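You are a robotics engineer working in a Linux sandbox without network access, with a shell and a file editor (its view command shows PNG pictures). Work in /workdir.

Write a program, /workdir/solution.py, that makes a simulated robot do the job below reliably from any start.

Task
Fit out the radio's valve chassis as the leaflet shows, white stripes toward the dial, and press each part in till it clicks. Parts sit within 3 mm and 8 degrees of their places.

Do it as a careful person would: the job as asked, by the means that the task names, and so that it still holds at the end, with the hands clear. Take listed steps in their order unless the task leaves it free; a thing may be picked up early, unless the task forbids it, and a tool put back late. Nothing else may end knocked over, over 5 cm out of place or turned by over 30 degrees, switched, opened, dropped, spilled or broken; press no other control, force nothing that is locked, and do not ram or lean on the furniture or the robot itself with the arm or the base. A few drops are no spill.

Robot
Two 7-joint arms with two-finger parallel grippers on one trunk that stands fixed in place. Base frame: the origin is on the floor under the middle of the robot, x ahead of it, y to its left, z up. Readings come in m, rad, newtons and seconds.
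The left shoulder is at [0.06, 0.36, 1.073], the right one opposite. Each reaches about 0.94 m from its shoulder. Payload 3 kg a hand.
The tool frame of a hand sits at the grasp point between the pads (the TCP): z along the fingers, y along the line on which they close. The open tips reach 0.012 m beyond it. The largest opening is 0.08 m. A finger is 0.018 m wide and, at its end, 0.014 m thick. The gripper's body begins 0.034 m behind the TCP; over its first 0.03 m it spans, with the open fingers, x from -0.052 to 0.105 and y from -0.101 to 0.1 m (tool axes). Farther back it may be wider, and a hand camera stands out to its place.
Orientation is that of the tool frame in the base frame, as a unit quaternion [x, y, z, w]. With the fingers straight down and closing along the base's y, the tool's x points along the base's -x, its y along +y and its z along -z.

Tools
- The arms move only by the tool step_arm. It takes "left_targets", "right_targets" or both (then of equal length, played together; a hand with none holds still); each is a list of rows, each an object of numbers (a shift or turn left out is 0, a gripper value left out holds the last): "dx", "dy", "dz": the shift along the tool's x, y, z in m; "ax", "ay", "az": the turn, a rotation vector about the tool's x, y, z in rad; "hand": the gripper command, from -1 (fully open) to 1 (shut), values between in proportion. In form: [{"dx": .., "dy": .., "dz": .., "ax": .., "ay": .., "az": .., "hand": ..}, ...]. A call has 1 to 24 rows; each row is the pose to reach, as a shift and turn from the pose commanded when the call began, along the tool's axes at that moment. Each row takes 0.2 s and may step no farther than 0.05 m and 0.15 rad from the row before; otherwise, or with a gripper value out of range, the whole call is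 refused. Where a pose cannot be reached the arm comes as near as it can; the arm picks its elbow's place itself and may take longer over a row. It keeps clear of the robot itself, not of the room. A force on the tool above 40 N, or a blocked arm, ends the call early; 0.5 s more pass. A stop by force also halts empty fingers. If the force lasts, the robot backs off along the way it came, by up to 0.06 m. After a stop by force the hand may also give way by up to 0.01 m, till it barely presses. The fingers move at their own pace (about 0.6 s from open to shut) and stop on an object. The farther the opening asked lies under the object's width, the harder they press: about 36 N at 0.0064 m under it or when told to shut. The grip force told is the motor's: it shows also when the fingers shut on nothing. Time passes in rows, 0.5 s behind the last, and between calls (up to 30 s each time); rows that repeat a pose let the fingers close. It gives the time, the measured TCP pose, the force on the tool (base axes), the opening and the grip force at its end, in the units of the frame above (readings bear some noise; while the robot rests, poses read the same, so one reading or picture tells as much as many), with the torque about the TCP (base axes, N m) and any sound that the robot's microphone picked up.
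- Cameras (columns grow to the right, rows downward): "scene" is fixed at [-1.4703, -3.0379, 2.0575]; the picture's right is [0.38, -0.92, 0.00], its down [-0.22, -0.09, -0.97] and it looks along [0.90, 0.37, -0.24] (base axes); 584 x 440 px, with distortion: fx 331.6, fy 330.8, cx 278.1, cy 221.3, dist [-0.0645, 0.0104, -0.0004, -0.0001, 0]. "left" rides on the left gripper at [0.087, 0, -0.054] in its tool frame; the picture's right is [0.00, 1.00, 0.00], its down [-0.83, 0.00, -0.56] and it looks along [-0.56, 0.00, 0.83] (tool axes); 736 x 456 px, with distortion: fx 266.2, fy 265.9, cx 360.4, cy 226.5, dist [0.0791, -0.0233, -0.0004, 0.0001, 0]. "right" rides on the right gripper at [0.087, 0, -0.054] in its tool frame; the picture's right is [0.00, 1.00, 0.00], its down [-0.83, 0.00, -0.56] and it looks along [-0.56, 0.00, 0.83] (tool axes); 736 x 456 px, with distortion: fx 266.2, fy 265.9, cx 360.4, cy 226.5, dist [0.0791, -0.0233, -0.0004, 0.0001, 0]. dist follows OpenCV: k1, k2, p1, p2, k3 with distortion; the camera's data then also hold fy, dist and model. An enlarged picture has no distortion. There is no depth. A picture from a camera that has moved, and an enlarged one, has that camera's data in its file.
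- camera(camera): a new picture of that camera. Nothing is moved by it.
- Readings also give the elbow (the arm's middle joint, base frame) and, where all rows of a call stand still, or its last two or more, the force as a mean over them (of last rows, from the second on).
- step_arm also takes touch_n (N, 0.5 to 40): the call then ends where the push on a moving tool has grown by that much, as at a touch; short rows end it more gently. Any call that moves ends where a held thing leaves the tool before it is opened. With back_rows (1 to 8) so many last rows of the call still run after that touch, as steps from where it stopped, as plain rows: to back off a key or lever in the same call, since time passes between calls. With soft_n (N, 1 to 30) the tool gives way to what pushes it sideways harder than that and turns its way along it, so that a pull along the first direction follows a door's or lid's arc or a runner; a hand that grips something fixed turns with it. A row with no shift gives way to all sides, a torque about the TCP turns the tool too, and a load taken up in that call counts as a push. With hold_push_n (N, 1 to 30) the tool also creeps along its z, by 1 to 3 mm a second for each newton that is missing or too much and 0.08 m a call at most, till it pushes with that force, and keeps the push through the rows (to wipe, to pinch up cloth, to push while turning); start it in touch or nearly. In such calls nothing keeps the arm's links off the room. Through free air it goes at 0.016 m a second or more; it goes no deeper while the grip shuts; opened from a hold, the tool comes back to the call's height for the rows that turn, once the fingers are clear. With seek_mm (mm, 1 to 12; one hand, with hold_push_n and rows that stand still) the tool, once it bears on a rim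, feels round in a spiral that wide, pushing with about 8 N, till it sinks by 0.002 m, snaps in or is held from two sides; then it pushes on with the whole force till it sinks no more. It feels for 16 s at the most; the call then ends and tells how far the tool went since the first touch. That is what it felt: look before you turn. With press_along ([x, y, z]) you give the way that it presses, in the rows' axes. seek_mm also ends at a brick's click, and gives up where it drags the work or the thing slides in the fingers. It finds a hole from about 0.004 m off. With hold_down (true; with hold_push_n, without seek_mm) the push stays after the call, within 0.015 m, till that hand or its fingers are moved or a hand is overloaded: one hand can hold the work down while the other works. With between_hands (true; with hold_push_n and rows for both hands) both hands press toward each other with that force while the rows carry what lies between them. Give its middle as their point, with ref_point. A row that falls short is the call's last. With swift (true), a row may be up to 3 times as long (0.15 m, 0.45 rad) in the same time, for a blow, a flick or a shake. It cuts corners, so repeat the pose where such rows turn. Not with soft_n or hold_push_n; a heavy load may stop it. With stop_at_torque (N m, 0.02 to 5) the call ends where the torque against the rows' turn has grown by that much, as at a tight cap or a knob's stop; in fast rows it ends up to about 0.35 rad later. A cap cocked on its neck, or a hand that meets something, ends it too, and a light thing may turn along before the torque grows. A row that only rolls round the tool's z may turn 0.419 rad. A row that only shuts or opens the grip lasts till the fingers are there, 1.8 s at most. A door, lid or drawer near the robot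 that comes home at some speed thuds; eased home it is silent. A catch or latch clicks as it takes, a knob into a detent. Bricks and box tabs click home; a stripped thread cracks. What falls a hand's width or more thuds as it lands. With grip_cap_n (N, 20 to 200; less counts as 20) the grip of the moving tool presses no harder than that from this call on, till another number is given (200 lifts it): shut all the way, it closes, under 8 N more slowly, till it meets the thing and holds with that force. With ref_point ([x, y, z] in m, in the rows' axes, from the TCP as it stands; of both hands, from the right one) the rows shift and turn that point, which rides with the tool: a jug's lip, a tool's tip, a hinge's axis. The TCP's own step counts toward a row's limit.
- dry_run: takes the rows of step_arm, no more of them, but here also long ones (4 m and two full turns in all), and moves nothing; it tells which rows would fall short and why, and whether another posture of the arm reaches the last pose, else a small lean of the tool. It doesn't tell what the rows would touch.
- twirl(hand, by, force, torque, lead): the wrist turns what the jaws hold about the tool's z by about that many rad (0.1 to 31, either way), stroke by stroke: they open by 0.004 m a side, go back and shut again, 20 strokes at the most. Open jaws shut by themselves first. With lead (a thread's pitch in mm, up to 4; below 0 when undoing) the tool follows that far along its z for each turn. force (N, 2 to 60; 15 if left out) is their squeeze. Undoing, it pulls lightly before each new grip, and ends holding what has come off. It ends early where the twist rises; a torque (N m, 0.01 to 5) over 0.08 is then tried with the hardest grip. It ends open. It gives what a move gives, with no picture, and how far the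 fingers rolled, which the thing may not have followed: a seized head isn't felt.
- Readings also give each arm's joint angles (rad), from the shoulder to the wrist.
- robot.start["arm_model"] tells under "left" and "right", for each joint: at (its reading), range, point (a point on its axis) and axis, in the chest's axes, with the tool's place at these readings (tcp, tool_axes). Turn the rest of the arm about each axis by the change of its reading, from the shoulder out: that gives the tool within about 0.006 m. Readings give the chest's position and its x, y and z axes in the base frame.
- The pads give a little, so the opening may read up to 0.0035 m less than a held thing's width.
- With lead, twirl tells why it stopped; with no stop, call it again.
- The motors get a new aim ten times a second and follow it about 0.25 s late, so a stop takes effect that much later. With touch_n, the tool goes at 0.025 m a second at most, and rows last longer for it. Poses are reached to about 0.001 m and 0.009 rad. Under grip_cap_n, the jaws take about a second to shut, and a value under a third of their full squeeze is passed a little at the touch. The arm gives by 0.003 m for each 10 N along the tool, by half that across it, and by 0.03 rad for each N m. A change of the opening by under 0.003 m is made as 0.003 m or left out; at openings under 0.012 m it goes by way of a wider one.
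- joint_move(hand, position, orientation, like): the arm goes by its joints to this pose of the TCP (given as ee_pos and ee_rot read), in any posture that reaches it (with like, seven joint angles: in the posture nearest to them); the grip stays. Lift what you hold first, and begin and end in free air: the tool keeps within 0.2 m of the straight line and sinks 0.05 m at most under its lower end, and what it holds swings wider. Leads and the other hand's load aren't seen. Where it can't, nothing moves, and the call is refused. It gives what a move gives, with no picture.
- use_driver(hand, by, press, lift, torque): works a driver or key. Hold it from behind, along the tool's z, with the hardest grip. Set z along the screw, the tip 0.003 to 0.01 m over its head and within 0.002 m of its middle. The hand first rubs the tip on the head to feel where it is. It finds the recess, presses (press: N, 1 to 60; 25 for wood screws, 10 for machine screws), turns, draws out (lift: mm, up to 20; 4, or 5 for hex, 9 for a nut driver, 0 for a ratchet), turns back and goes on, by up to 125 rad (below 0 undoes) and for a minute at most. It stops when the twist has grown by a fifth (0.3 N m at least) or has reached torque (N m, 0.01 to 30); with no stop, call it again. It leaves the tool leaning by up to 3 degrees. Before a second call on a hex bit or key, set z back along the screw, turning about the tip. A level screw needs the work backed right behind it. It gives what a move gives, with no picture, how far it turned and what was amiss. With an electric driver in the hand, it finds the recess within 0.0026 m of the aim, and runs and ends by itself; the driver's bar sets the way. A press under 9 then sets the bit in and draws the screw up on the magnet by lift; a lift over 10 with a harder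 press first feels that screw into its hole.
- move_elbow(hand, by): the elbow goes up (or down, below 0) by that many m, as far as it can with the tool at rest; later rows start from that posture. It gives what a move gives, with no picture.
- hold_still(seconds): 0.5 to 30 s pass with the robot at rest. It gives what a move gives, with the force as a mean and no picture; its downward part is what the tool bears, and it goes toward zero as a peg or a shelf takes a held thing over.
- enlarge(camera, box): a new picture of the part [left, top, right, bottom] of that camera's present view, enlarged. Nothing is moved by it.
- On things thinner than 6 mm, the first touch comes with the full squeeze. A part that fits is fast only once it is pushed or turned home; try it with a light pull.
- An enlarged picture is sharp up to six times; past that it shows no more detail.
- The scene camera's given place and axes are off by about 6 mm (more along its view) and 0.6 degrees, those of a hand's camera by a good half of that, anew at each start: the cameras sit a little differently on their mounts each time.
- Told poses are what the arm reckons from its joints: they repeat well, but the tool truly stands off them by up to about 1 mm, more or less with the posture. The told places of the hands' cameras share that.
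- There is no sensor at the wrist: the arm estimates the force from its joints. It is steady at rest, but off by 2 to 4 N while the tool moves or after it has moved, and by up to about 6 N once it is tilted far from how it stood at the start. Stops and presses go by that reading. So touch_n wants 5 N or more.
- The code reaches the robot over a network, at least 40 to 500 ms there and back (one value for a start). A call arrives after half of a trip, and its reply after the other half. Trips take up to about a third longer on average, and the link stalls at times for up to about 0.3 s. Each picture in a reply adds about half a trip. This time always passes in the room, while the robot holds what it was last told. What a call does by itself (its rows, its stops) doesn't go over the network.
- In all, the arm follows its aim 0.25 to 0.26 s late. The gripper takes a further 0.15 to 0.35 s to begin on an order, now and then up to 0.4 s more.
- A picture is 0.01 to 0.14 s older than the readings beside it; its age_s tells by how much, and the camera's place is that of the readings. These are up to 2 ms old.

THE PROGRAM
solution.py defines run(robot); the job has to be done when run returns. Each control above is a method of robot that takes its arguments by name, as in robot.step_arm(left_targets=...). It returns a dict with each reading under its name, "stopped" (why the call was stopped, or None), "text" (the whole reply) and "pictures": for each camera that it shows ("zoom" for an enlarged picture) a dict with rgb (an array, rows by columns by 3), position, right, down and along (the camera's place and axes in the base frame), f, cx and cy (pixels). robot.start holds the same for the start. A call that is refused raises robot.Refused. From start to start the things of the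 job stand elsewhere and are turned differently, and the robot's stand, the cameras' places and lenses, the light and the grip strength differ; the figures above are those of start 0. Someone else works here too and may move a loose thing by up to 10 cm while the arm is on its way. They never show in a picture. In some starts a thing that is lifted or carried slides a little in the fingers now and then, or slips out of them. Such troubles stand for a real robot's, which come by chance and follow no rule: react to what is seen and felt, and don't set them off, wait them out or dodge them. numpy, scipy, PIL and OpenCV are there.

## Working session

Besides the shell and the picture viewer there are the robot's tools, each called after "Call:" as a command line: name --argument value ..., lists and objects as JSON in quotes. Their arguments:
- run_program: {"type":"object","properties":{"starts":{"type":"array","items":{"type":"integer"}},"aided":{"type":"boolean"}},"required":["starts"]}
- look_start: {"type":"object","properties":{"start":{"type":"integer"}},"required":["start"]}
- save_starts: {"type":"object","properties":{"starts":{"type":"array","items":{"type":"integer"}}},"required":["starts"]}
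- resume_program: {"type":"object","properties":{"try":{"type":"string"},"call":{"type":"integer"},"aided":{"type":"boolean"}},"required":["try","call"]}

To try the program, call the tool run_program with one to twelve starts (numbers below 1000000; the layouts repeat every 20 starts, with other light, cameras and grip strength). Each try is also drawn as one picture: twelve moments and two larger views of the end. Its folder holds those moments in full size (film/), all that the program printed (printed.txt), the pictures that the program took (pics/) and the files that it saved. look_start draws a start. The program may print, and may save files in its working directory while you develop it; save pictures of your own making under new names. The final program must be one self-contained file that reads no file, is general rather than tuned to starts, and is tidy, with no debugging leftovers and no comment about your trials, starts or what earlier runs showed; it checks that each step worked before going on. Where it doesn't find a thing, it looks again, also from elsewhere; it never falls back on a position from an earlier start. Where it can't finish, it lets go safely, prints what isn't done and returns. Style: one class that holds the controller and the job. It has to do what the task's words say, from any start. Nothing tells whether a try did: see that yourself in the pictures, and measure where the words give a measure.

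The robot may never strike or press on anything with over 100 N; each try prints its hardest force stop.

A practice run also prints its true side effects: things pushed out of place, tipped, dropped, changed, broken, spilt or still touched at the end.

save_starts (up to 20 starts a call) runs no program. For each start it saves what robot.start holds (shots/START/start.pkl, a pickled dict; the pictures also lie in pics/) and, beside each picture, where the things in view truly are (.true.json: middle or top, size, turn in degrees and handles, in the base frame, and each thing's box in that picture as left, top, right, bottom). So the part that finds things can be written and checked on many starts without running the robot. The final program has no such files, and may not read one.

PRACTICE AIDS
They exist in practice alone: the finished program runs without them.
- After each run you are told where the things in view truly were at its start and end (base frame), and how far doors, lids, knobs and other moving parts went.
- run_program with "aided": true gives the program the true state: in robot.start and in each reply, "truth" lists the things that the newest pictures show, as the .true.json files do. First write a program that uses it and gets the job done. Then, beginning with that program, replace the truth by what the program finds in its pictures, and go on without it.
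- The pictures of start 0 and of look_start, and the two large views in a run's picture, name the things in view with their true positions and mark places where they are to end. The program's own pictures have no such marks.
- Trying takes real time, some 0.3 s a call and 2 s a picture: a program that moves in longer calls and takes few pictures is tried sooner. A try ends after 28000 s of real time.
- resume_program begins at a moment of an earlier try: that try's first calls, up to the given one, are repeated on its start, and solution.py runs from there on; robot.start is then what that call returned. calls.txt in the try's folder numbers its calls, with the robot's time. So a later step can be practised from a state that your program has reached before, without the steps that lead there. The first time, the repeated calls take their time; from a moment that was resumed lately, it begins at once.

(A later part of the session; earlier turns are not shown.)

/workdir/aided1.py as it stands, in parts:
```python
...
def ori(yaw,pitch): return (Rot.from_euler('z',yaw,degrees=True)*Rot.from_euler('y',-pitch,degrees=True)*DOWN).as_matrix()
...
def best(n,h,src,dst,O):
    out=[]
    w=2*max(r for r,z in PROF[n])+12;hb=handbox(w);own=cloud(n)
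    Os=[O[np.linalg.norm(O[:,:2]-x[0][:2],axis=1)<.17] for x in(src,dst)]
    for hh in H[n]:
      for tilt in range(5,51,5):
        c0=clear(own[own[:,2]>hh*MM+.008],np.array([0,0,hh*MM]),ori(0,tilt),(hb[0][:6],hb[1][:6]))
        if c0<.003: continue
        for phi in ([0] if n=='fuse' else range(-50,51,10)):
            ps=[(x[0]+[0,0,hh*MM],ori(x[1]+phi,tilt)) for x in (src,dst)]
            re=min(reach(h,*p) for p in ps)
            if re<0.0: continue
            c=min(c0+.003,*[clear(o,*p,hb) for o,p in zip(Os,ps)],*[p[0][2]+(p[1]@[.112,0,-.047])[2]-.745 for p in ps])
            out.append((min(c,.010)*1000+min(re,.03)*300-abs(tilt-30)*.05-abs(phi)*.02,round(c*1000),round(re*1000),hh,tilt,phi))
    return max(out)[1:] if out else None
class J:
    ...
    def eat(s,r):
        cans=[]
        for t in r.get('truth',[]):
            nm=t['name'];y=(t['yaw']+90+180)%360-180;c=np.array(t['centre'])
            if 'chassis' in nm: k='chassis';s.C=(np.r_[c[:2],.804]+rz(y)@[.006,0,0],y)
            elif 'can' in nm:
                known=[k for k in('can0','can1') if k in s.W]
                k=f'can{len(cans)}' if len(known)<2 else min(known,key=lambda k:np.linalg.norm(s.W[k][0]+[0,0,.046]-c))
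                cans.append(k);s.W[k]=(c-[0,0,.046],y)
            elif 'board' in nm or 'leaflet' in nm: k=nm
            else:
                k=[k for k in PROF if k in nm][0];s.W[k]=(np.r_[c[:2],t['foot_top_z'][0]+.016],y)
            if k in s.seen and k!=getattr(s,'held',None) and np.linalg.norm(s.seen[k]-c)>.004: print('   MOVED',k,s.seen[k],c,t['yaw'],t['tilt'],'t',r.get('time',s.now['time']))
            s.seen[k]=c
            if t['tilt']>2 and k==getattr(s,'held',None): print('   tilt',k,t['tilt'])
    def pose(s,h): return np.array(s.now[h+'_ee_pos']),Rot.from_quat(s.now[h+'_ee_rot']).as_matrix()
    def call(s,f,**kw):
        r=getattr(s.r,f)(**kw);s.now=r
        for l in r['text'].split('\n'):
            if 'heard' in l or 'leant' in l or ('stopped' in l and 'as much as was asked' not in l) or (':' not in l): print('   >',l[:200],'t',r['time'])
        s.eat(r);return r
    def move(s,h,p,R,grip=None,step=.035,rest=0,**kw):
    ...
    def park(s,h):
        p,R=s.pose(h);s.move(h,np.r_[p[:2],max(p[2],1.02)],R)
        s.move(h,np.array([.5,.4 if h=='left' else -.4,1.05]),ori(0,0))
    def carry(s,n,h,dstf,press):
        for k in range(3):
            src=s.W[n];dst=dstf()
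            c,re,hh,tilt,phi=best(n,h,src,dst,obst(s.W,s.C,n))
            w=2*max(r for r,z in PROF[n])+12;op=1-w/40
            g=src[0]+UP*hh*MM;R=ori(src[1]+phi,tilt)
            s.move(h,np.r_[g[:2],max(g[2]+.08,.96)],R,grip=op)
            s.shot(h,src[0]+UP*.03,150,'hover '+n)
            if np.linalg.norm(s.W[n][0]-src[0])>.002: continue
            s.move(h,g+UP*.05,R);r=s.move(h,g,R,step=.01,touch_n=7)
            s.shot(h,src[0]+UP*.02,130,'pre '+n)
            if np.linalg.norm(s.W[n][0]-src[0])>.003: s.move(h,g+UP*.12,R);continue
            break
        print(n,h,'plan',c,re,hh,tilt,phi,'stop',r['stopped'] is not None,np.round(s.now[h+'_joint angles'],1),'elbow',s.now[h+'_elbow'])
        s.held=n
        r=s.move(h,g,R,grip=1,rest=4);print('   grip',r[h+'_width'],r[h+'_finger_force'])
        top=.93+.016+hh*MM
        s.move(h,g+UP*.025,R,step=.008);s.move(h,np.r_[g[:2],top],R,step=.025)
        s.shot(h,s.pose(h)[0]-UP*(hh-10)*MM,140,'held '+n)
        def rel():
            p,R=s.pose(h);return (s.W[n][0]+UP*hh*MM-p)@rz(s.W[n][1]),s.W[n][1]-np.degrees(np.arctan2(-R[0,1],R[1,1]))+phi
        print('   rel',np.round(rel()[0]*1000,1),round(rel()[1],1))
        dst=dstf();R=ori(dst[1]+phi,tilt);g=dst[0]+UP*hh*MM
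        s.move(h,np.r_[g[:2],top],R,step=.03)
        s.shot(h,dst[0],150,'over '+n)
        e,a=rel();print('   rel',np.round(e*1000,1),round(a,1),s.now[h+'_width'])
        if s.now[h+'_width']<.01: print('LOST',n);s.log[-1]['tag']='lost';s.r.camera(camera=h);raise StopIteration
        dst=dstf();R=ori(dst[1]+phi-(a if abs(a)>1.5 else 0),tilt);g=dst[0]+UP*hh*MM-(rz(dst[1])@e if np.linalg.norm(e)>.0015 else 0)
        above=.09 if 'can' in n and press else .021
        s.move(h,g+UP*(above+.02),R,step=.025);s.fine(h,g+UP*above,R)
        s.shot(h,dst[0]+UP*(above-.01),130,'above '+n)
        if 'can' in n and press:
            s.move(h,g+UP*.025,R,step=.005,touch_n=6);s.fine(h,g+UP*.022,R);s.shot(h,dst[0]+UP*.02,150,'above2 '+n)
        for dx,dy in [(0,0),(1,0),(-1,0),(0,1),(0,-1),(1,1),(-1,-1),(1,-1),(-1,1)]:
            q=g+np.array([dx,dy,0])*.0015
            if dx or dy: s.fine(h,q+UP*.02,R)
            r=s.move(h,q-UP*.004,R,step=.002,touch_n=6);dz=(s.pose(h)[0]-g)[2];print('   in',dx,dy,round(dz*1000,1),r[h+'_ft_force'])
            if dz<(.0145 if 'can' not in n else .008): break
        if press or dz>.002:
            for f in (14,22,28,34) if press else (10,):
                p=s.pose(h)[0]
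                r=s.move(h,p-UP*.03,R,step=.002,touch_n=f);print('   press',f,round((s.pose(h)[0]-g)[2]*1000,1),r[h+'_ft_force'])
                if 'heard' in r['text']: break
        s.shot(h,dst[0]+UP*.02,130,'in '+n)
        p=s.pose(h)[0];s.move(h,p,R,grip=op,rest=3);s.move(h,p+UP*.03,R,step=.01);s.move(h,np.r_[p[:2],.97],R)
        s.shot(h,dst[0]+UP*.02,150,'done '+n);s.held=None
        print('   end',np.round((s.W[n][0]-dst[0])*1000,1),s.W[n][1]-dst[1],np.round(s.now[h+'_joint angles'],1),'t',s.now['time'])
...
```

Call:
run_program --starts '[1]' --aided true

```text
start 1: the program ran to its end; ended at 497 s after 372 calls; force stops 0; side effects: none; picture: runs/009_start1/film.png
truly, at the start (base frame, m): valve chassis middle [0.781, 0.133, 0.79], turned -90.0 degrees; gold radio valve middle [0.688, 0.37, 0.805], turned -116.0 degrees; red radio valve middle [0.689, 0.502, 0.8], turned -71.0 degrees; grey radio valve middle [0.688, 0.436, 0.808], turned -81.0 degrees; tall clear radio valve middle [0.762, 0.501, 0.818], turned -61.0 degrees; round clear radio valve middle [0.761, 0.435, 0.806], turned -106.0 degrees; green coil middle [0.696, -0.274, 0.797], turned -63.0 degrees; orange coil middle [0.691, -0.142, 0.797], turned -108.0 degrees; blue capacitor middle [0.764, -0.14, 0.806], turned -73.0 degrees; white fuse plug middle [0.693, -0.208, 0.78], turned -88.0 degrees; screening can middle [0.839, -0.163, 0.798], turned -88.0 degrees; screening can middle [0.842, -0.243, 0.798], turned -88.0 degrees; coil board middle [0.766, -0.206, 0.756], turned -88.0 degrees; valve board middle [0.761, 0.435, 0.756], turned -91.0 degrees
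truly, at the end (base frame, m): valve chassis middle [0.781, 0.133, 0.79], turned -90.0 degrees; gold radio valve middle [0.745, 0.201, 0.837], turned -90.0 degrees; red radio valve middle [0.745, 0.133, 0.832], turned -90.0 degrees; grey radio valve middle [0.745, 0.065, 0.84], turned -90.0 degrees; tall clear radio valve middle [0.829, 0.201, 0.85], turned -90.0 degrees; round clear radio valve middle [0.829, 0.133, 0.838], turned -90.0 degrees; green coil middle [0.745, 0.269, 0.829], turned -90.0 degrees; orange coil middle [0.829, 0.269, 0.829], turned -89.0 degrees; blue capacitor middle [0.829, 0.065, 0.838], turned -90.0 degrees; white fuse plug middle [0.745, -0.003, 0.812], turned -90.0 degrees; screening can middle [0.829, 0.269, 0.831], turned -90.0 degrees; screening can middle [0.884, 0.539, 0.792], turned -80.0 degrees; valve board middle [0.761, 0.435, 0.756], turned -91.0 degrees; coil board middle [0.766, -0.206, 0.756], turned -88.0 degrees
29 0.269 0.831] [0.884 0.539 0.792] -80.0 18 t 477.1
   MOVED can0 [0.884 0.539 0.792] [0.829 0.269 0.831] -90.0 0 t 478.2
   MOVED can0 [0.829 0.269 0.831] [0.884 0.539 0.792] -80.0 18 t 478.2
   MOVED can0 [0.884 0.539 0.792] [0.829 0.269 0.831] -90.0 0 t 479.2
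   MOVED can0 [0.829 0.269 0.831] [0.884 0.539 0.792] -80.0 18 t 479.2
   MOVED can0 [0.884 0.539 0.792] [0.829 0.269 0.831] -90.0 0 t 480.1
   MOVED can0 [0.829 0.269 0.831] [0.884 0.539 0.792] -80.0 18 t 480.1
   MOVED can0 [0.884 0.539 0.792] [0.829 0.269 0.831] -90.0 0 t 480.1
   MOVED can0 [0.829 0.269 0.831] [0.884 0.539 0.792] -80.0 18 t 480.1
   MOVED can0 [0.884 0.539 0.792] [0.829 0.269 0.831] -90.0 0 t 483.4
   MOVED can0 [0.829 0.269 0.831] [0.884 0.539 0.792] -80.0 18 t 483.4
   in 0 0 1.2 [1.3, -1.7, 2.0]
   MOVED can0 [0.884 0.539 0.792] [0.829 0.269 0.831] -90.0 0 t 485.1
   MOVED can0 [0.829 0.269 0.831] [0.884 0.539 0.792] -80.0 18 t 485.1
   press 14 0.9 [1.5, -1.7, 2.5]
   > heard: snap t 487.2
   MOVED can0 [0.884 0.539 0.792] [0.829 0.269 0.831] -90.0 0 t 487.2
   MOVED can0 [0.829 0.269 0.831] [0.884 0.539 0.792] -80.0 18 t 487.2
   press 22 -0.3 [-4.9, -3.1, 3.7]
   MOVED can0 [0.884 0.539 0.792] [0.829 0.269 0.831] -90.0 0 t 487.2
   MOVED can0 [0.829 0.269 0.831] [0.884 0.539 0.792] -80.0 18 t 487.2
   MOVED can0 [0.884 0.539 0.792] [0.829 0.269 0.831] -90.0 0 t 488.6
   MOVED can0 [0.829 0.269 0.831] [0.884 0.539 0.792] -80.0 18 t 488.6
   MOVED can0 [0.884 0.539 0.792] [0.829 0.269 0.831] -90.0 0 t 490.2
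   MOVED can0 [0.829 0.269 0.831] [0.884 0.539 0.792] -80.0 18 t 490.2
   MOVED can0 [0.884 0.539 0.792] [0.829 0.269 0.831] -90.0 0 t 491.4
   MOVED can0 [0.829 0.269 0.831] [0.884 0.539 0.792] -80.0 18 t 491.4
   MOVED can0 [0.884 0.539 0.792] [0.829 0.269 0.831] -90.0 0 t 491.4
   MOVED can0 [0.829 0.269 0.831] [0.884 0.539 0.792] -80.0 18 t 491.4
   end [0. 0. 0.] 0.0 [-2.1 -0.7  2.1  1.8  1.2  0.9 -1.4] t 491.4
   MOVED can0 [0.884 0.539 0.792] [0.829 0.269 0.831] -90.0 0 t 493.6
   MOVED can0 [0.829 0.269 0.831] [0.884 0.539 0.792] -80.0 18 t 493.6
   MOVED can0 [0.884 0.539 0.792] [0.829 0.269 0.831] -90.0 0 t 493.6
   MOVED can0 [0.829 0.269 0.831] [0.884 0.539 0.792] -80.0 18 t 493.6
   MOVED can0 [0.884 0.539 0.792] [0.829 0.269 0.831] -90.0 0 t 494.5
   MOVED can0 [0.829 0.269 0.831] [0.884 0.539 0.792] -80.0 18 t 494.5
   MOVED can0 [0.884 0.539 0.792] [0.829 0.269 0.831] -90.0 0 t 497.0
   MOVED can0 [0.829 0.269 0.831] [0.884 0.539 0.792] -80.0 18 t 497.0
```

```bash
cd /workdir; d=$(ls -d runs/*|tail -1); du -sh $d; cat $d/printed.txt | cut -c1-200 | head -120
```

```text
159M	runs/009_start1
orange left plan 16 78 53 30 0 stop False [ 0.7  1.   0.   1.4 -0.5  0.3  0.8] elbow [0.3009, 0.1709, 1.186]
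   grip 0.029 33.7
   rel [-0.5  1.   0.8] 0.6
   rel [-1.1 -0.1  0.6] 0.1 0.029
   in 0 0 11.8 [0.7, -1.6, 1.0]
   press 14 0.8 [0.7, -0.8, 3.5]
   > heard: snap t 49.2
   press 22 -0.5 [1.2, -2.9, 2.4]
   end [-0. -1.  0.] 1.0 [ 0.1  0.6  0.1  1.6 -0.3  0.4  0.3] t 53.2
green right plan 14 216 53 30 0 stop False [-0.1  0.6  0.3  2.1  1.  -0.  -1.3] elbow [0.3069, -0.3559, 1.2869]
   grip 0.029 33.9
   rel [-0.4  0.5  0.3] -0.0
   rel [-0.5  0.5  0.8] -0.3 0.029
   in 0 0 -0.7 [-0.1, -0.1, 0.2]
   end [-0.7  0.   0. ] 0.0 [ 0.8  0.4 -0.5  2.1 -0.1  0.2  0.4] t 80.8
can0 right plan 10 40 78 30 -50 stop False [ 0.7  1.2 -0.6  1.1  0.1  0.8  1.2] elbow [0.3309, -0.1891, 1.1349]
   grip 0.0534 33.8
   rel [ 0.2 -0.4  0.9] 1.0
   rel [ 0.1 -0.   0.9] 0.8 0.0534
   in 0 0 -0.7 [2.0, 1.3, 0.1]
   end [0. 0. 0.] 0.0 [ 1.4  0.6 -0.8  1.8 -0.1  0.9  1.6] t 107.7
green left plan 14 64 53 30 0 stop False [ 0.6  1.   0.2  1.3 -0.9  0.6  1.3] elbow [0.3109, 0.177, 1.1739]
   grip 0.029 34.0
   rel [-0.4  0.3 -0.2] -0.0
   rel [-0.7  0.5  0.1] -0.4 0.029
   in 0 0 1.7 [-0.5, -0.8, 1.7]
   press 14 1.7 [0.4, 0.5, 2.4]
   > heard: snap t 140.0
   press 22 0.4 [0.7, -0.7, 3.6]
   end [0. 0. 0.] 0.0 [-0.1  0.4  0.2  2.  -0.5  0.3  0.5] t 143.9
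can0 left plan 11 113 78 30 -30 stop False [ 0.5  0.7 -0.   2.  -0.9 -0.1  0.9] elbow [0.2922, 0.2399, 1.2689]
   grip 0.0531 34.1
   rel [-0.1  0.2  0. ] 0.0
   rel [-0.5  0.4 -0.2] -0.2 0.0531
   in 0 0 0.7 [2.0, -2.7, 2.1]
   press 14 0.7 [0.7, -3.2, 3.1]
   > heard: snap t 177.3
   press 22 -0.4 [1.6, -4.1, 5.2]
   end [-0.  0. -1.] 0.0 [-0.4  0.7  0.6  1.6 -0.3  0.4 -0.3] t 181.3
can1 right plan 11 98 78 30 0 stop False [ 2.6 -1.2 -2.3  1.4 -1.5  0.6  0.9] elbow [0.3639, -0.4571, 1.1429]
   grip 0.0536 34.2
   rel [-0.5  0.   0.5] 0.2
   rel [-0.4 -0.7  0.9] -0.3 0.0536
   in 0 0 -0.6 [1.6, 1.0, -0.8]
   end [-1.  0.  0.] 0.0 [ 2.6 -1.  -1.7  2.  -1.6  1.1  1.5] t 213.8
can1 left plan 11 202 78 30 0 stop False [ 0.   0.8  0.6  1.9 -1.5  0.6  1.7] elbow [0.3261, 0.3119, 1.2559]
   grip 0.0536 33.7
   rel [ 0.1 -0.6  0. ] 0.1
   MOVED can0 [0.829 0.269 0.831] [0.746 0.268 0.993] -90.0 0 t 234.7
   MOVED can0 [0.746 0.268 0.993] [0.829 0.269 0.831] -90.0 0 t 234.7
   MOVED can0 [0.829 0.269 0.831] [0.745 0.268 0.993] -90.0 0 t 234.7
   rel [-126.  -268.1   -1.9] 0.3 0.0536
   MOVED can0 [0.745 0.268 0.993] [0.829 0.269 0.831] -90.0 0 t 237.9
   MOVED can0 [0.829 0.269 0.831] [0.871 0.538 0.945] -90.0 0 t 237.9
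   MOVED can0 [0.871 0.538 0.945] [0.829 0.269 0.831] -90.0 0 t 239.0
   MOVED can0 [0.829 0.269 0.831] [0.871 0.537 0.924] -90.0 0 t 239.0
   MOVED can0 [0.871 0.537 0.924] [0.829 0.269 0.831] -90.0 0 t 240.0
   MOVED can0 [0.829 0.269 0.831] [0.871 0.538 0.924] -90.0 0 t 240.0
   MOVED can0 [0.871 0.538 0.924] [0.829 0.269 0.831] -90.0 0 t 240.9
   MOVED can0 [0.829 0.269 0.831] [0.872 0.538 0.924] -90.0 0 t 240.9
   MOVED can0 [0.872 0.538 0.924] [0.829 0.269 0.831] -90.0 0 t 240.9
   MOVED can0 [0.829 0.269 0.831] [0.872 0.538 0.924] -90.0 0 t 240.9
   MOVED can0 [0.872 0.538 0.924] [0.829 0.269 0.831] -90.0 0 t 244.2
   MOVED can0 [0.829 0.269 0.831] [0.87  0.538 0.86 ] -90.0 0 t 244.2
   MOVED can0 [0.87  0.538 0.86 ] [0.829 0.269 0.831] -90.0 0 t 245.1
   MOVED can0 [0.829 0.269 0.831] [0.872 0.537 0.856] -90.0 0 t 245.1
   MOVED can0 [0.872 0.537 0.856] [0.829 0.269 0.831] -90.0 0 t 246.1
   MOVED can0 [0.829 0.269 0.831] [0.871 0.538 0.857] -90.0 0 t 246.1
   MOVED can0 [0.871 0.538 0.857] [0.829 0.269 0.831] -90.0 0 t 247.0
   MOVED can0 [0.829 0.269 0.831] [0.871 0.537 0.855] -90.0 0 t 247.0
   MOVED can0 [0.871 0.537 0.855] [0.829 0.269 0.831] -90.0 0 t 247.0
   MOVED can0 [0.829 0.269 0.831] [0.871 0.537 0.855] -90.0 0 t 247.0
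   MOVED can0 [0.871 0.537 0.855] [0.829 0.269 0.831] -90.0 0 t 250.2
   MOVED can0 [0.829 0.269 0.831] [0.872 0.538 0.83 ] -90.0 0 t 250.2
   in 0 0 -4.5 [0.3, -1.1, -0.1]
   MOVED can0 [0.872 0.538 0.83 ] [0.829 0.269 0.831] -90.0 0 t 254.0
   MOVED can0 [0.829 0.269 0.831] [0.871 0.537 0.8  ] -90.0 0 t 254.0
   press 14 -34.2 [1.2, -1.4, 0.9]
   MOVED can0 [0.871 0.537 0.8  ] [0.829 0.269 0.831] -90.0 0 t 256.9
   MOVED can0 [0.829 0.269 0.831] [0.872 0.538 0.798] -90.0 1 t 256.9
   press 22 -36.2 [1.9, -2.4, 3.4]
   MOVED can0 [0.872 0.538 0.798] [0.829 0.269 0.831] -90.0 0 t 260.0
   MOVED can0 [0.829 0.269 0.831] [0.872 0.539 0.797] -90.0 3 t 260.0
   press 28 -37.7 [1.0, -0.4, 5.3]
   MOVED can0 [0.872 0.539 0.797] [0.829 0.269 0.831] -90.0 0 t 263.8
   MOVED can0 [0.829 0.269 0.831] [0.874 0.541 0.797] -90.0 4 t 263.8
   press 34 -46.3 [-1.9, 1.5, 33.3]
   MOVED can0 [0.874 0.541 0.797] [0.829 0.269 0.831] -90.0 0 t 263.8
   MOVED can0 [0.829 0.269 0.831] [0.874 0.541 0.797] -90.0 4 t 263.8
   MOVED can0 [0.874 0.541 0.797] [0.829 0.269 0.831] -90.0 0 t 266.5
   MOVED can0 [0.829 0.269 0.831] [0.874 0.541 0.797] -91.0 3 t 266.5
   MOVED can0 [0.874 0.541 0.797] [0.829 0.269 0.831] -90.0 0 t 267.9
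   MOVED can0 [0.829 0.269 0.831] [0.884 0.539 0.792] -80.0 17 t 267.9
   MOVED can0 [0.884 0.539 0.792] [0.829 0.269 0.831] -90.0 0 t 269.4
   MOVED can0 [0.829 0.269 0.831] [0.884 0.539 0.792] -80.0 18 t 269.4
   MOVED can0 [0.884 0.539 0.792] [0.829 0.269 0.831] -90.0 0 t 269.4
   MOVED can0 [0.829 0.269 0.831] [0.884 0.539 0.792] -80.0 18 t 269.4
   end [-126. -269.  159.] 0.0 [-0.7  1.   0.8  1.3 -0.7  0.6  0.1] t 269.4
   MOVED can0 [0.884 0.539 0.792] [0.829 0.269 0.831] -90.0 0 t 274.1
   MOVED can0 [0.829 0.269 0.831] [0.884 0.539 0.792] -80.0 18 t 274.1
   MOVED can0 [0.884 0.539 0.792] [0.829 0.269 0.831] -90.0 0 t 274.1
   MOVED can0 [0.829 0.269 0.831] [0.884 0.539 0.792] -80.0 18 t 274.1
   MOVED can0 [0.884 0.539 0.792] [0.829 0.269 0.831] -90.0 0 t 275.3
   MOVED can0 [0.829 0.269 0.831] [0.884 0.539 0.792] -80.0 18 t 275.3
   MOVED can0 [0.884 0.539 0.792] [0.829 0.269 0.831] -90.0 0 t 277.8
   MOVED can0 [0.829 0.269 0.831] [0.884 0.539 0.792] -80.0 18 t 277.8
   MOVED can0 [0.884 0.539 0.792] [0.829 0.269 0.831] -90.0 0 t 277.8
   MOVED can0 [0.829 0.269 0.831] [0.884 0.539 0.792] -80.0 18 t 277.8
blue left plan 15 31 70 35 -30 stop False [ 0.3  1.2  0.5  1.  -1.2  0.6  1. ] elbow [0.3492, 0.2139, 1.1129]
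   MOVED can0 [0.884 0.539 0.792] [0.829 0.269 0.831] -90.0 0 t 279.9
   MOVED can0 [0.829 0.269 0.831] [0.884 0.539 0.792] -80.0 18 t 279.9
   grip 0.0348 34.0
   MOVED can0 [0.884 0.539 0.792] [0.829 0.269 0.831] -90.0 0 t 281.3
   MOVED can0 [0.829 0.269 0.831] [0.884 0.539 0.792] -80.0 18 t 281.3
   MOVED can0 [0.884 0.539 0.792] [0.829 0.269 0.831] -90.0 0 t 283.1
   MOVED can0 [0.829 0.269 0.831] [0.884 0.539 0.792] -80.0 18 t 283.1
   MOVED can0 [0.884 0.539 0.792] [0.829 0.269 0.831] -90.0 0 t 283.1
   MOVED can0 [0.829 0.269 0.831] [0.884 0.539 0.792] -80.0 18 t 283.1
   rel [-0.7  0.4  0.7] 0.1
   MOVED can0 [0.884 0.539 0.792] [0.829 0.269 0.831] -90.0 0 t 285.3
```

```bash
cd /workdir
python3 - <<'E'
s=open('aided1.py').read()
s=s.replace("""                k=f'can{len(cans)}' if len(known)<2 else min(known,key=lambda k:np.linalg.norm(s.W[k][0]+[0,0,.046]-c))
""","""                k=f'can{len(cans)}' if len(known)<2 else min(known,key=lambda k:np.linalg.norm(s.W[k][0]+[0,0,.046]-c))
                hd=getattr(s,'held',None)
                if hd in known:
                    o='can1' if hd=='can0' else 'can0';k=o if np.linalg.norm(s.W[o][0]+[0,0,.046]-c)<.03 else hd
""")
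s=s.replace("""        s.move(h,np.array([.5,.4 if h=='left' else -.4,1.05]),ori(0,0))
""","""        s.jm(h,np.array([.5,.4 if h=='left' else -.4,1.05]),ori(0,0))
    def jm(s,h,p,R):
        try: s.call('joint_move',hand=h,position=list(map(float,p)),orientation=list(map(float,Rot.from_matrix(R).as_quat())),like=[0,.3,0,1.9,0,.7,0])
        except s.r.Refused as e: print('refused',e);s.move(h,p,R)
""")
s=s.replace("""            s.move(h,np.r_[g[:2],max(g[2]+.08,.96)],R,grip=op)
""","""            if k==0: s.move(h,np.r_[s.pose(h)[0][:2],1.02],s.pose(h)[1]);s.jm(h,np.r_[g[:2],1.02],R)
            s.move(h,np.r_[g[:2],max(g[2]+.08,.96)],R,grip=op)
""")
s=s.replace("if re<0.0: continue","if re<0.0 or max((p-.22*R[:,2])[1] for p,R in ps)>.58: continue")
s=s.replace("if t['tilt']>2 and k==getattr(s,'held',None): print('   tilt',k,t['tilt'])","""if k==getattr(s,'held',None) and k in s.W and s.now[s.hand+'_finger_force']>10 and 'time' in r:
                p,R=s.pose(s.hand);q=np.r_[(c-p)@R*1000,t['tilt']]
                if s.q is not None and np.abs(q-s.q).max()>1.9: print('   SLID',k,np.round(s.q,1),np.round(q,1),'t',r['time'])
                s.q=q""")
s=s.replace("        s.held=n\n","        s.held=n;s.hand=h;s.q=None\n")
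s=s.replace("if 'heard' in r['text']: break","if 'snap' in r['text']: break")
s=s.replace("for f in (14,22,28,34)","for f in (22,28,34)")
s=s.replace("e,a=rel();print","e,a=rel();e=e if np.linalg.norm(e)<.04 else e*0;print")
open('aided1.py','w').write(s)
E
cp aided1.py solution.py
```

```text
(no output)
```

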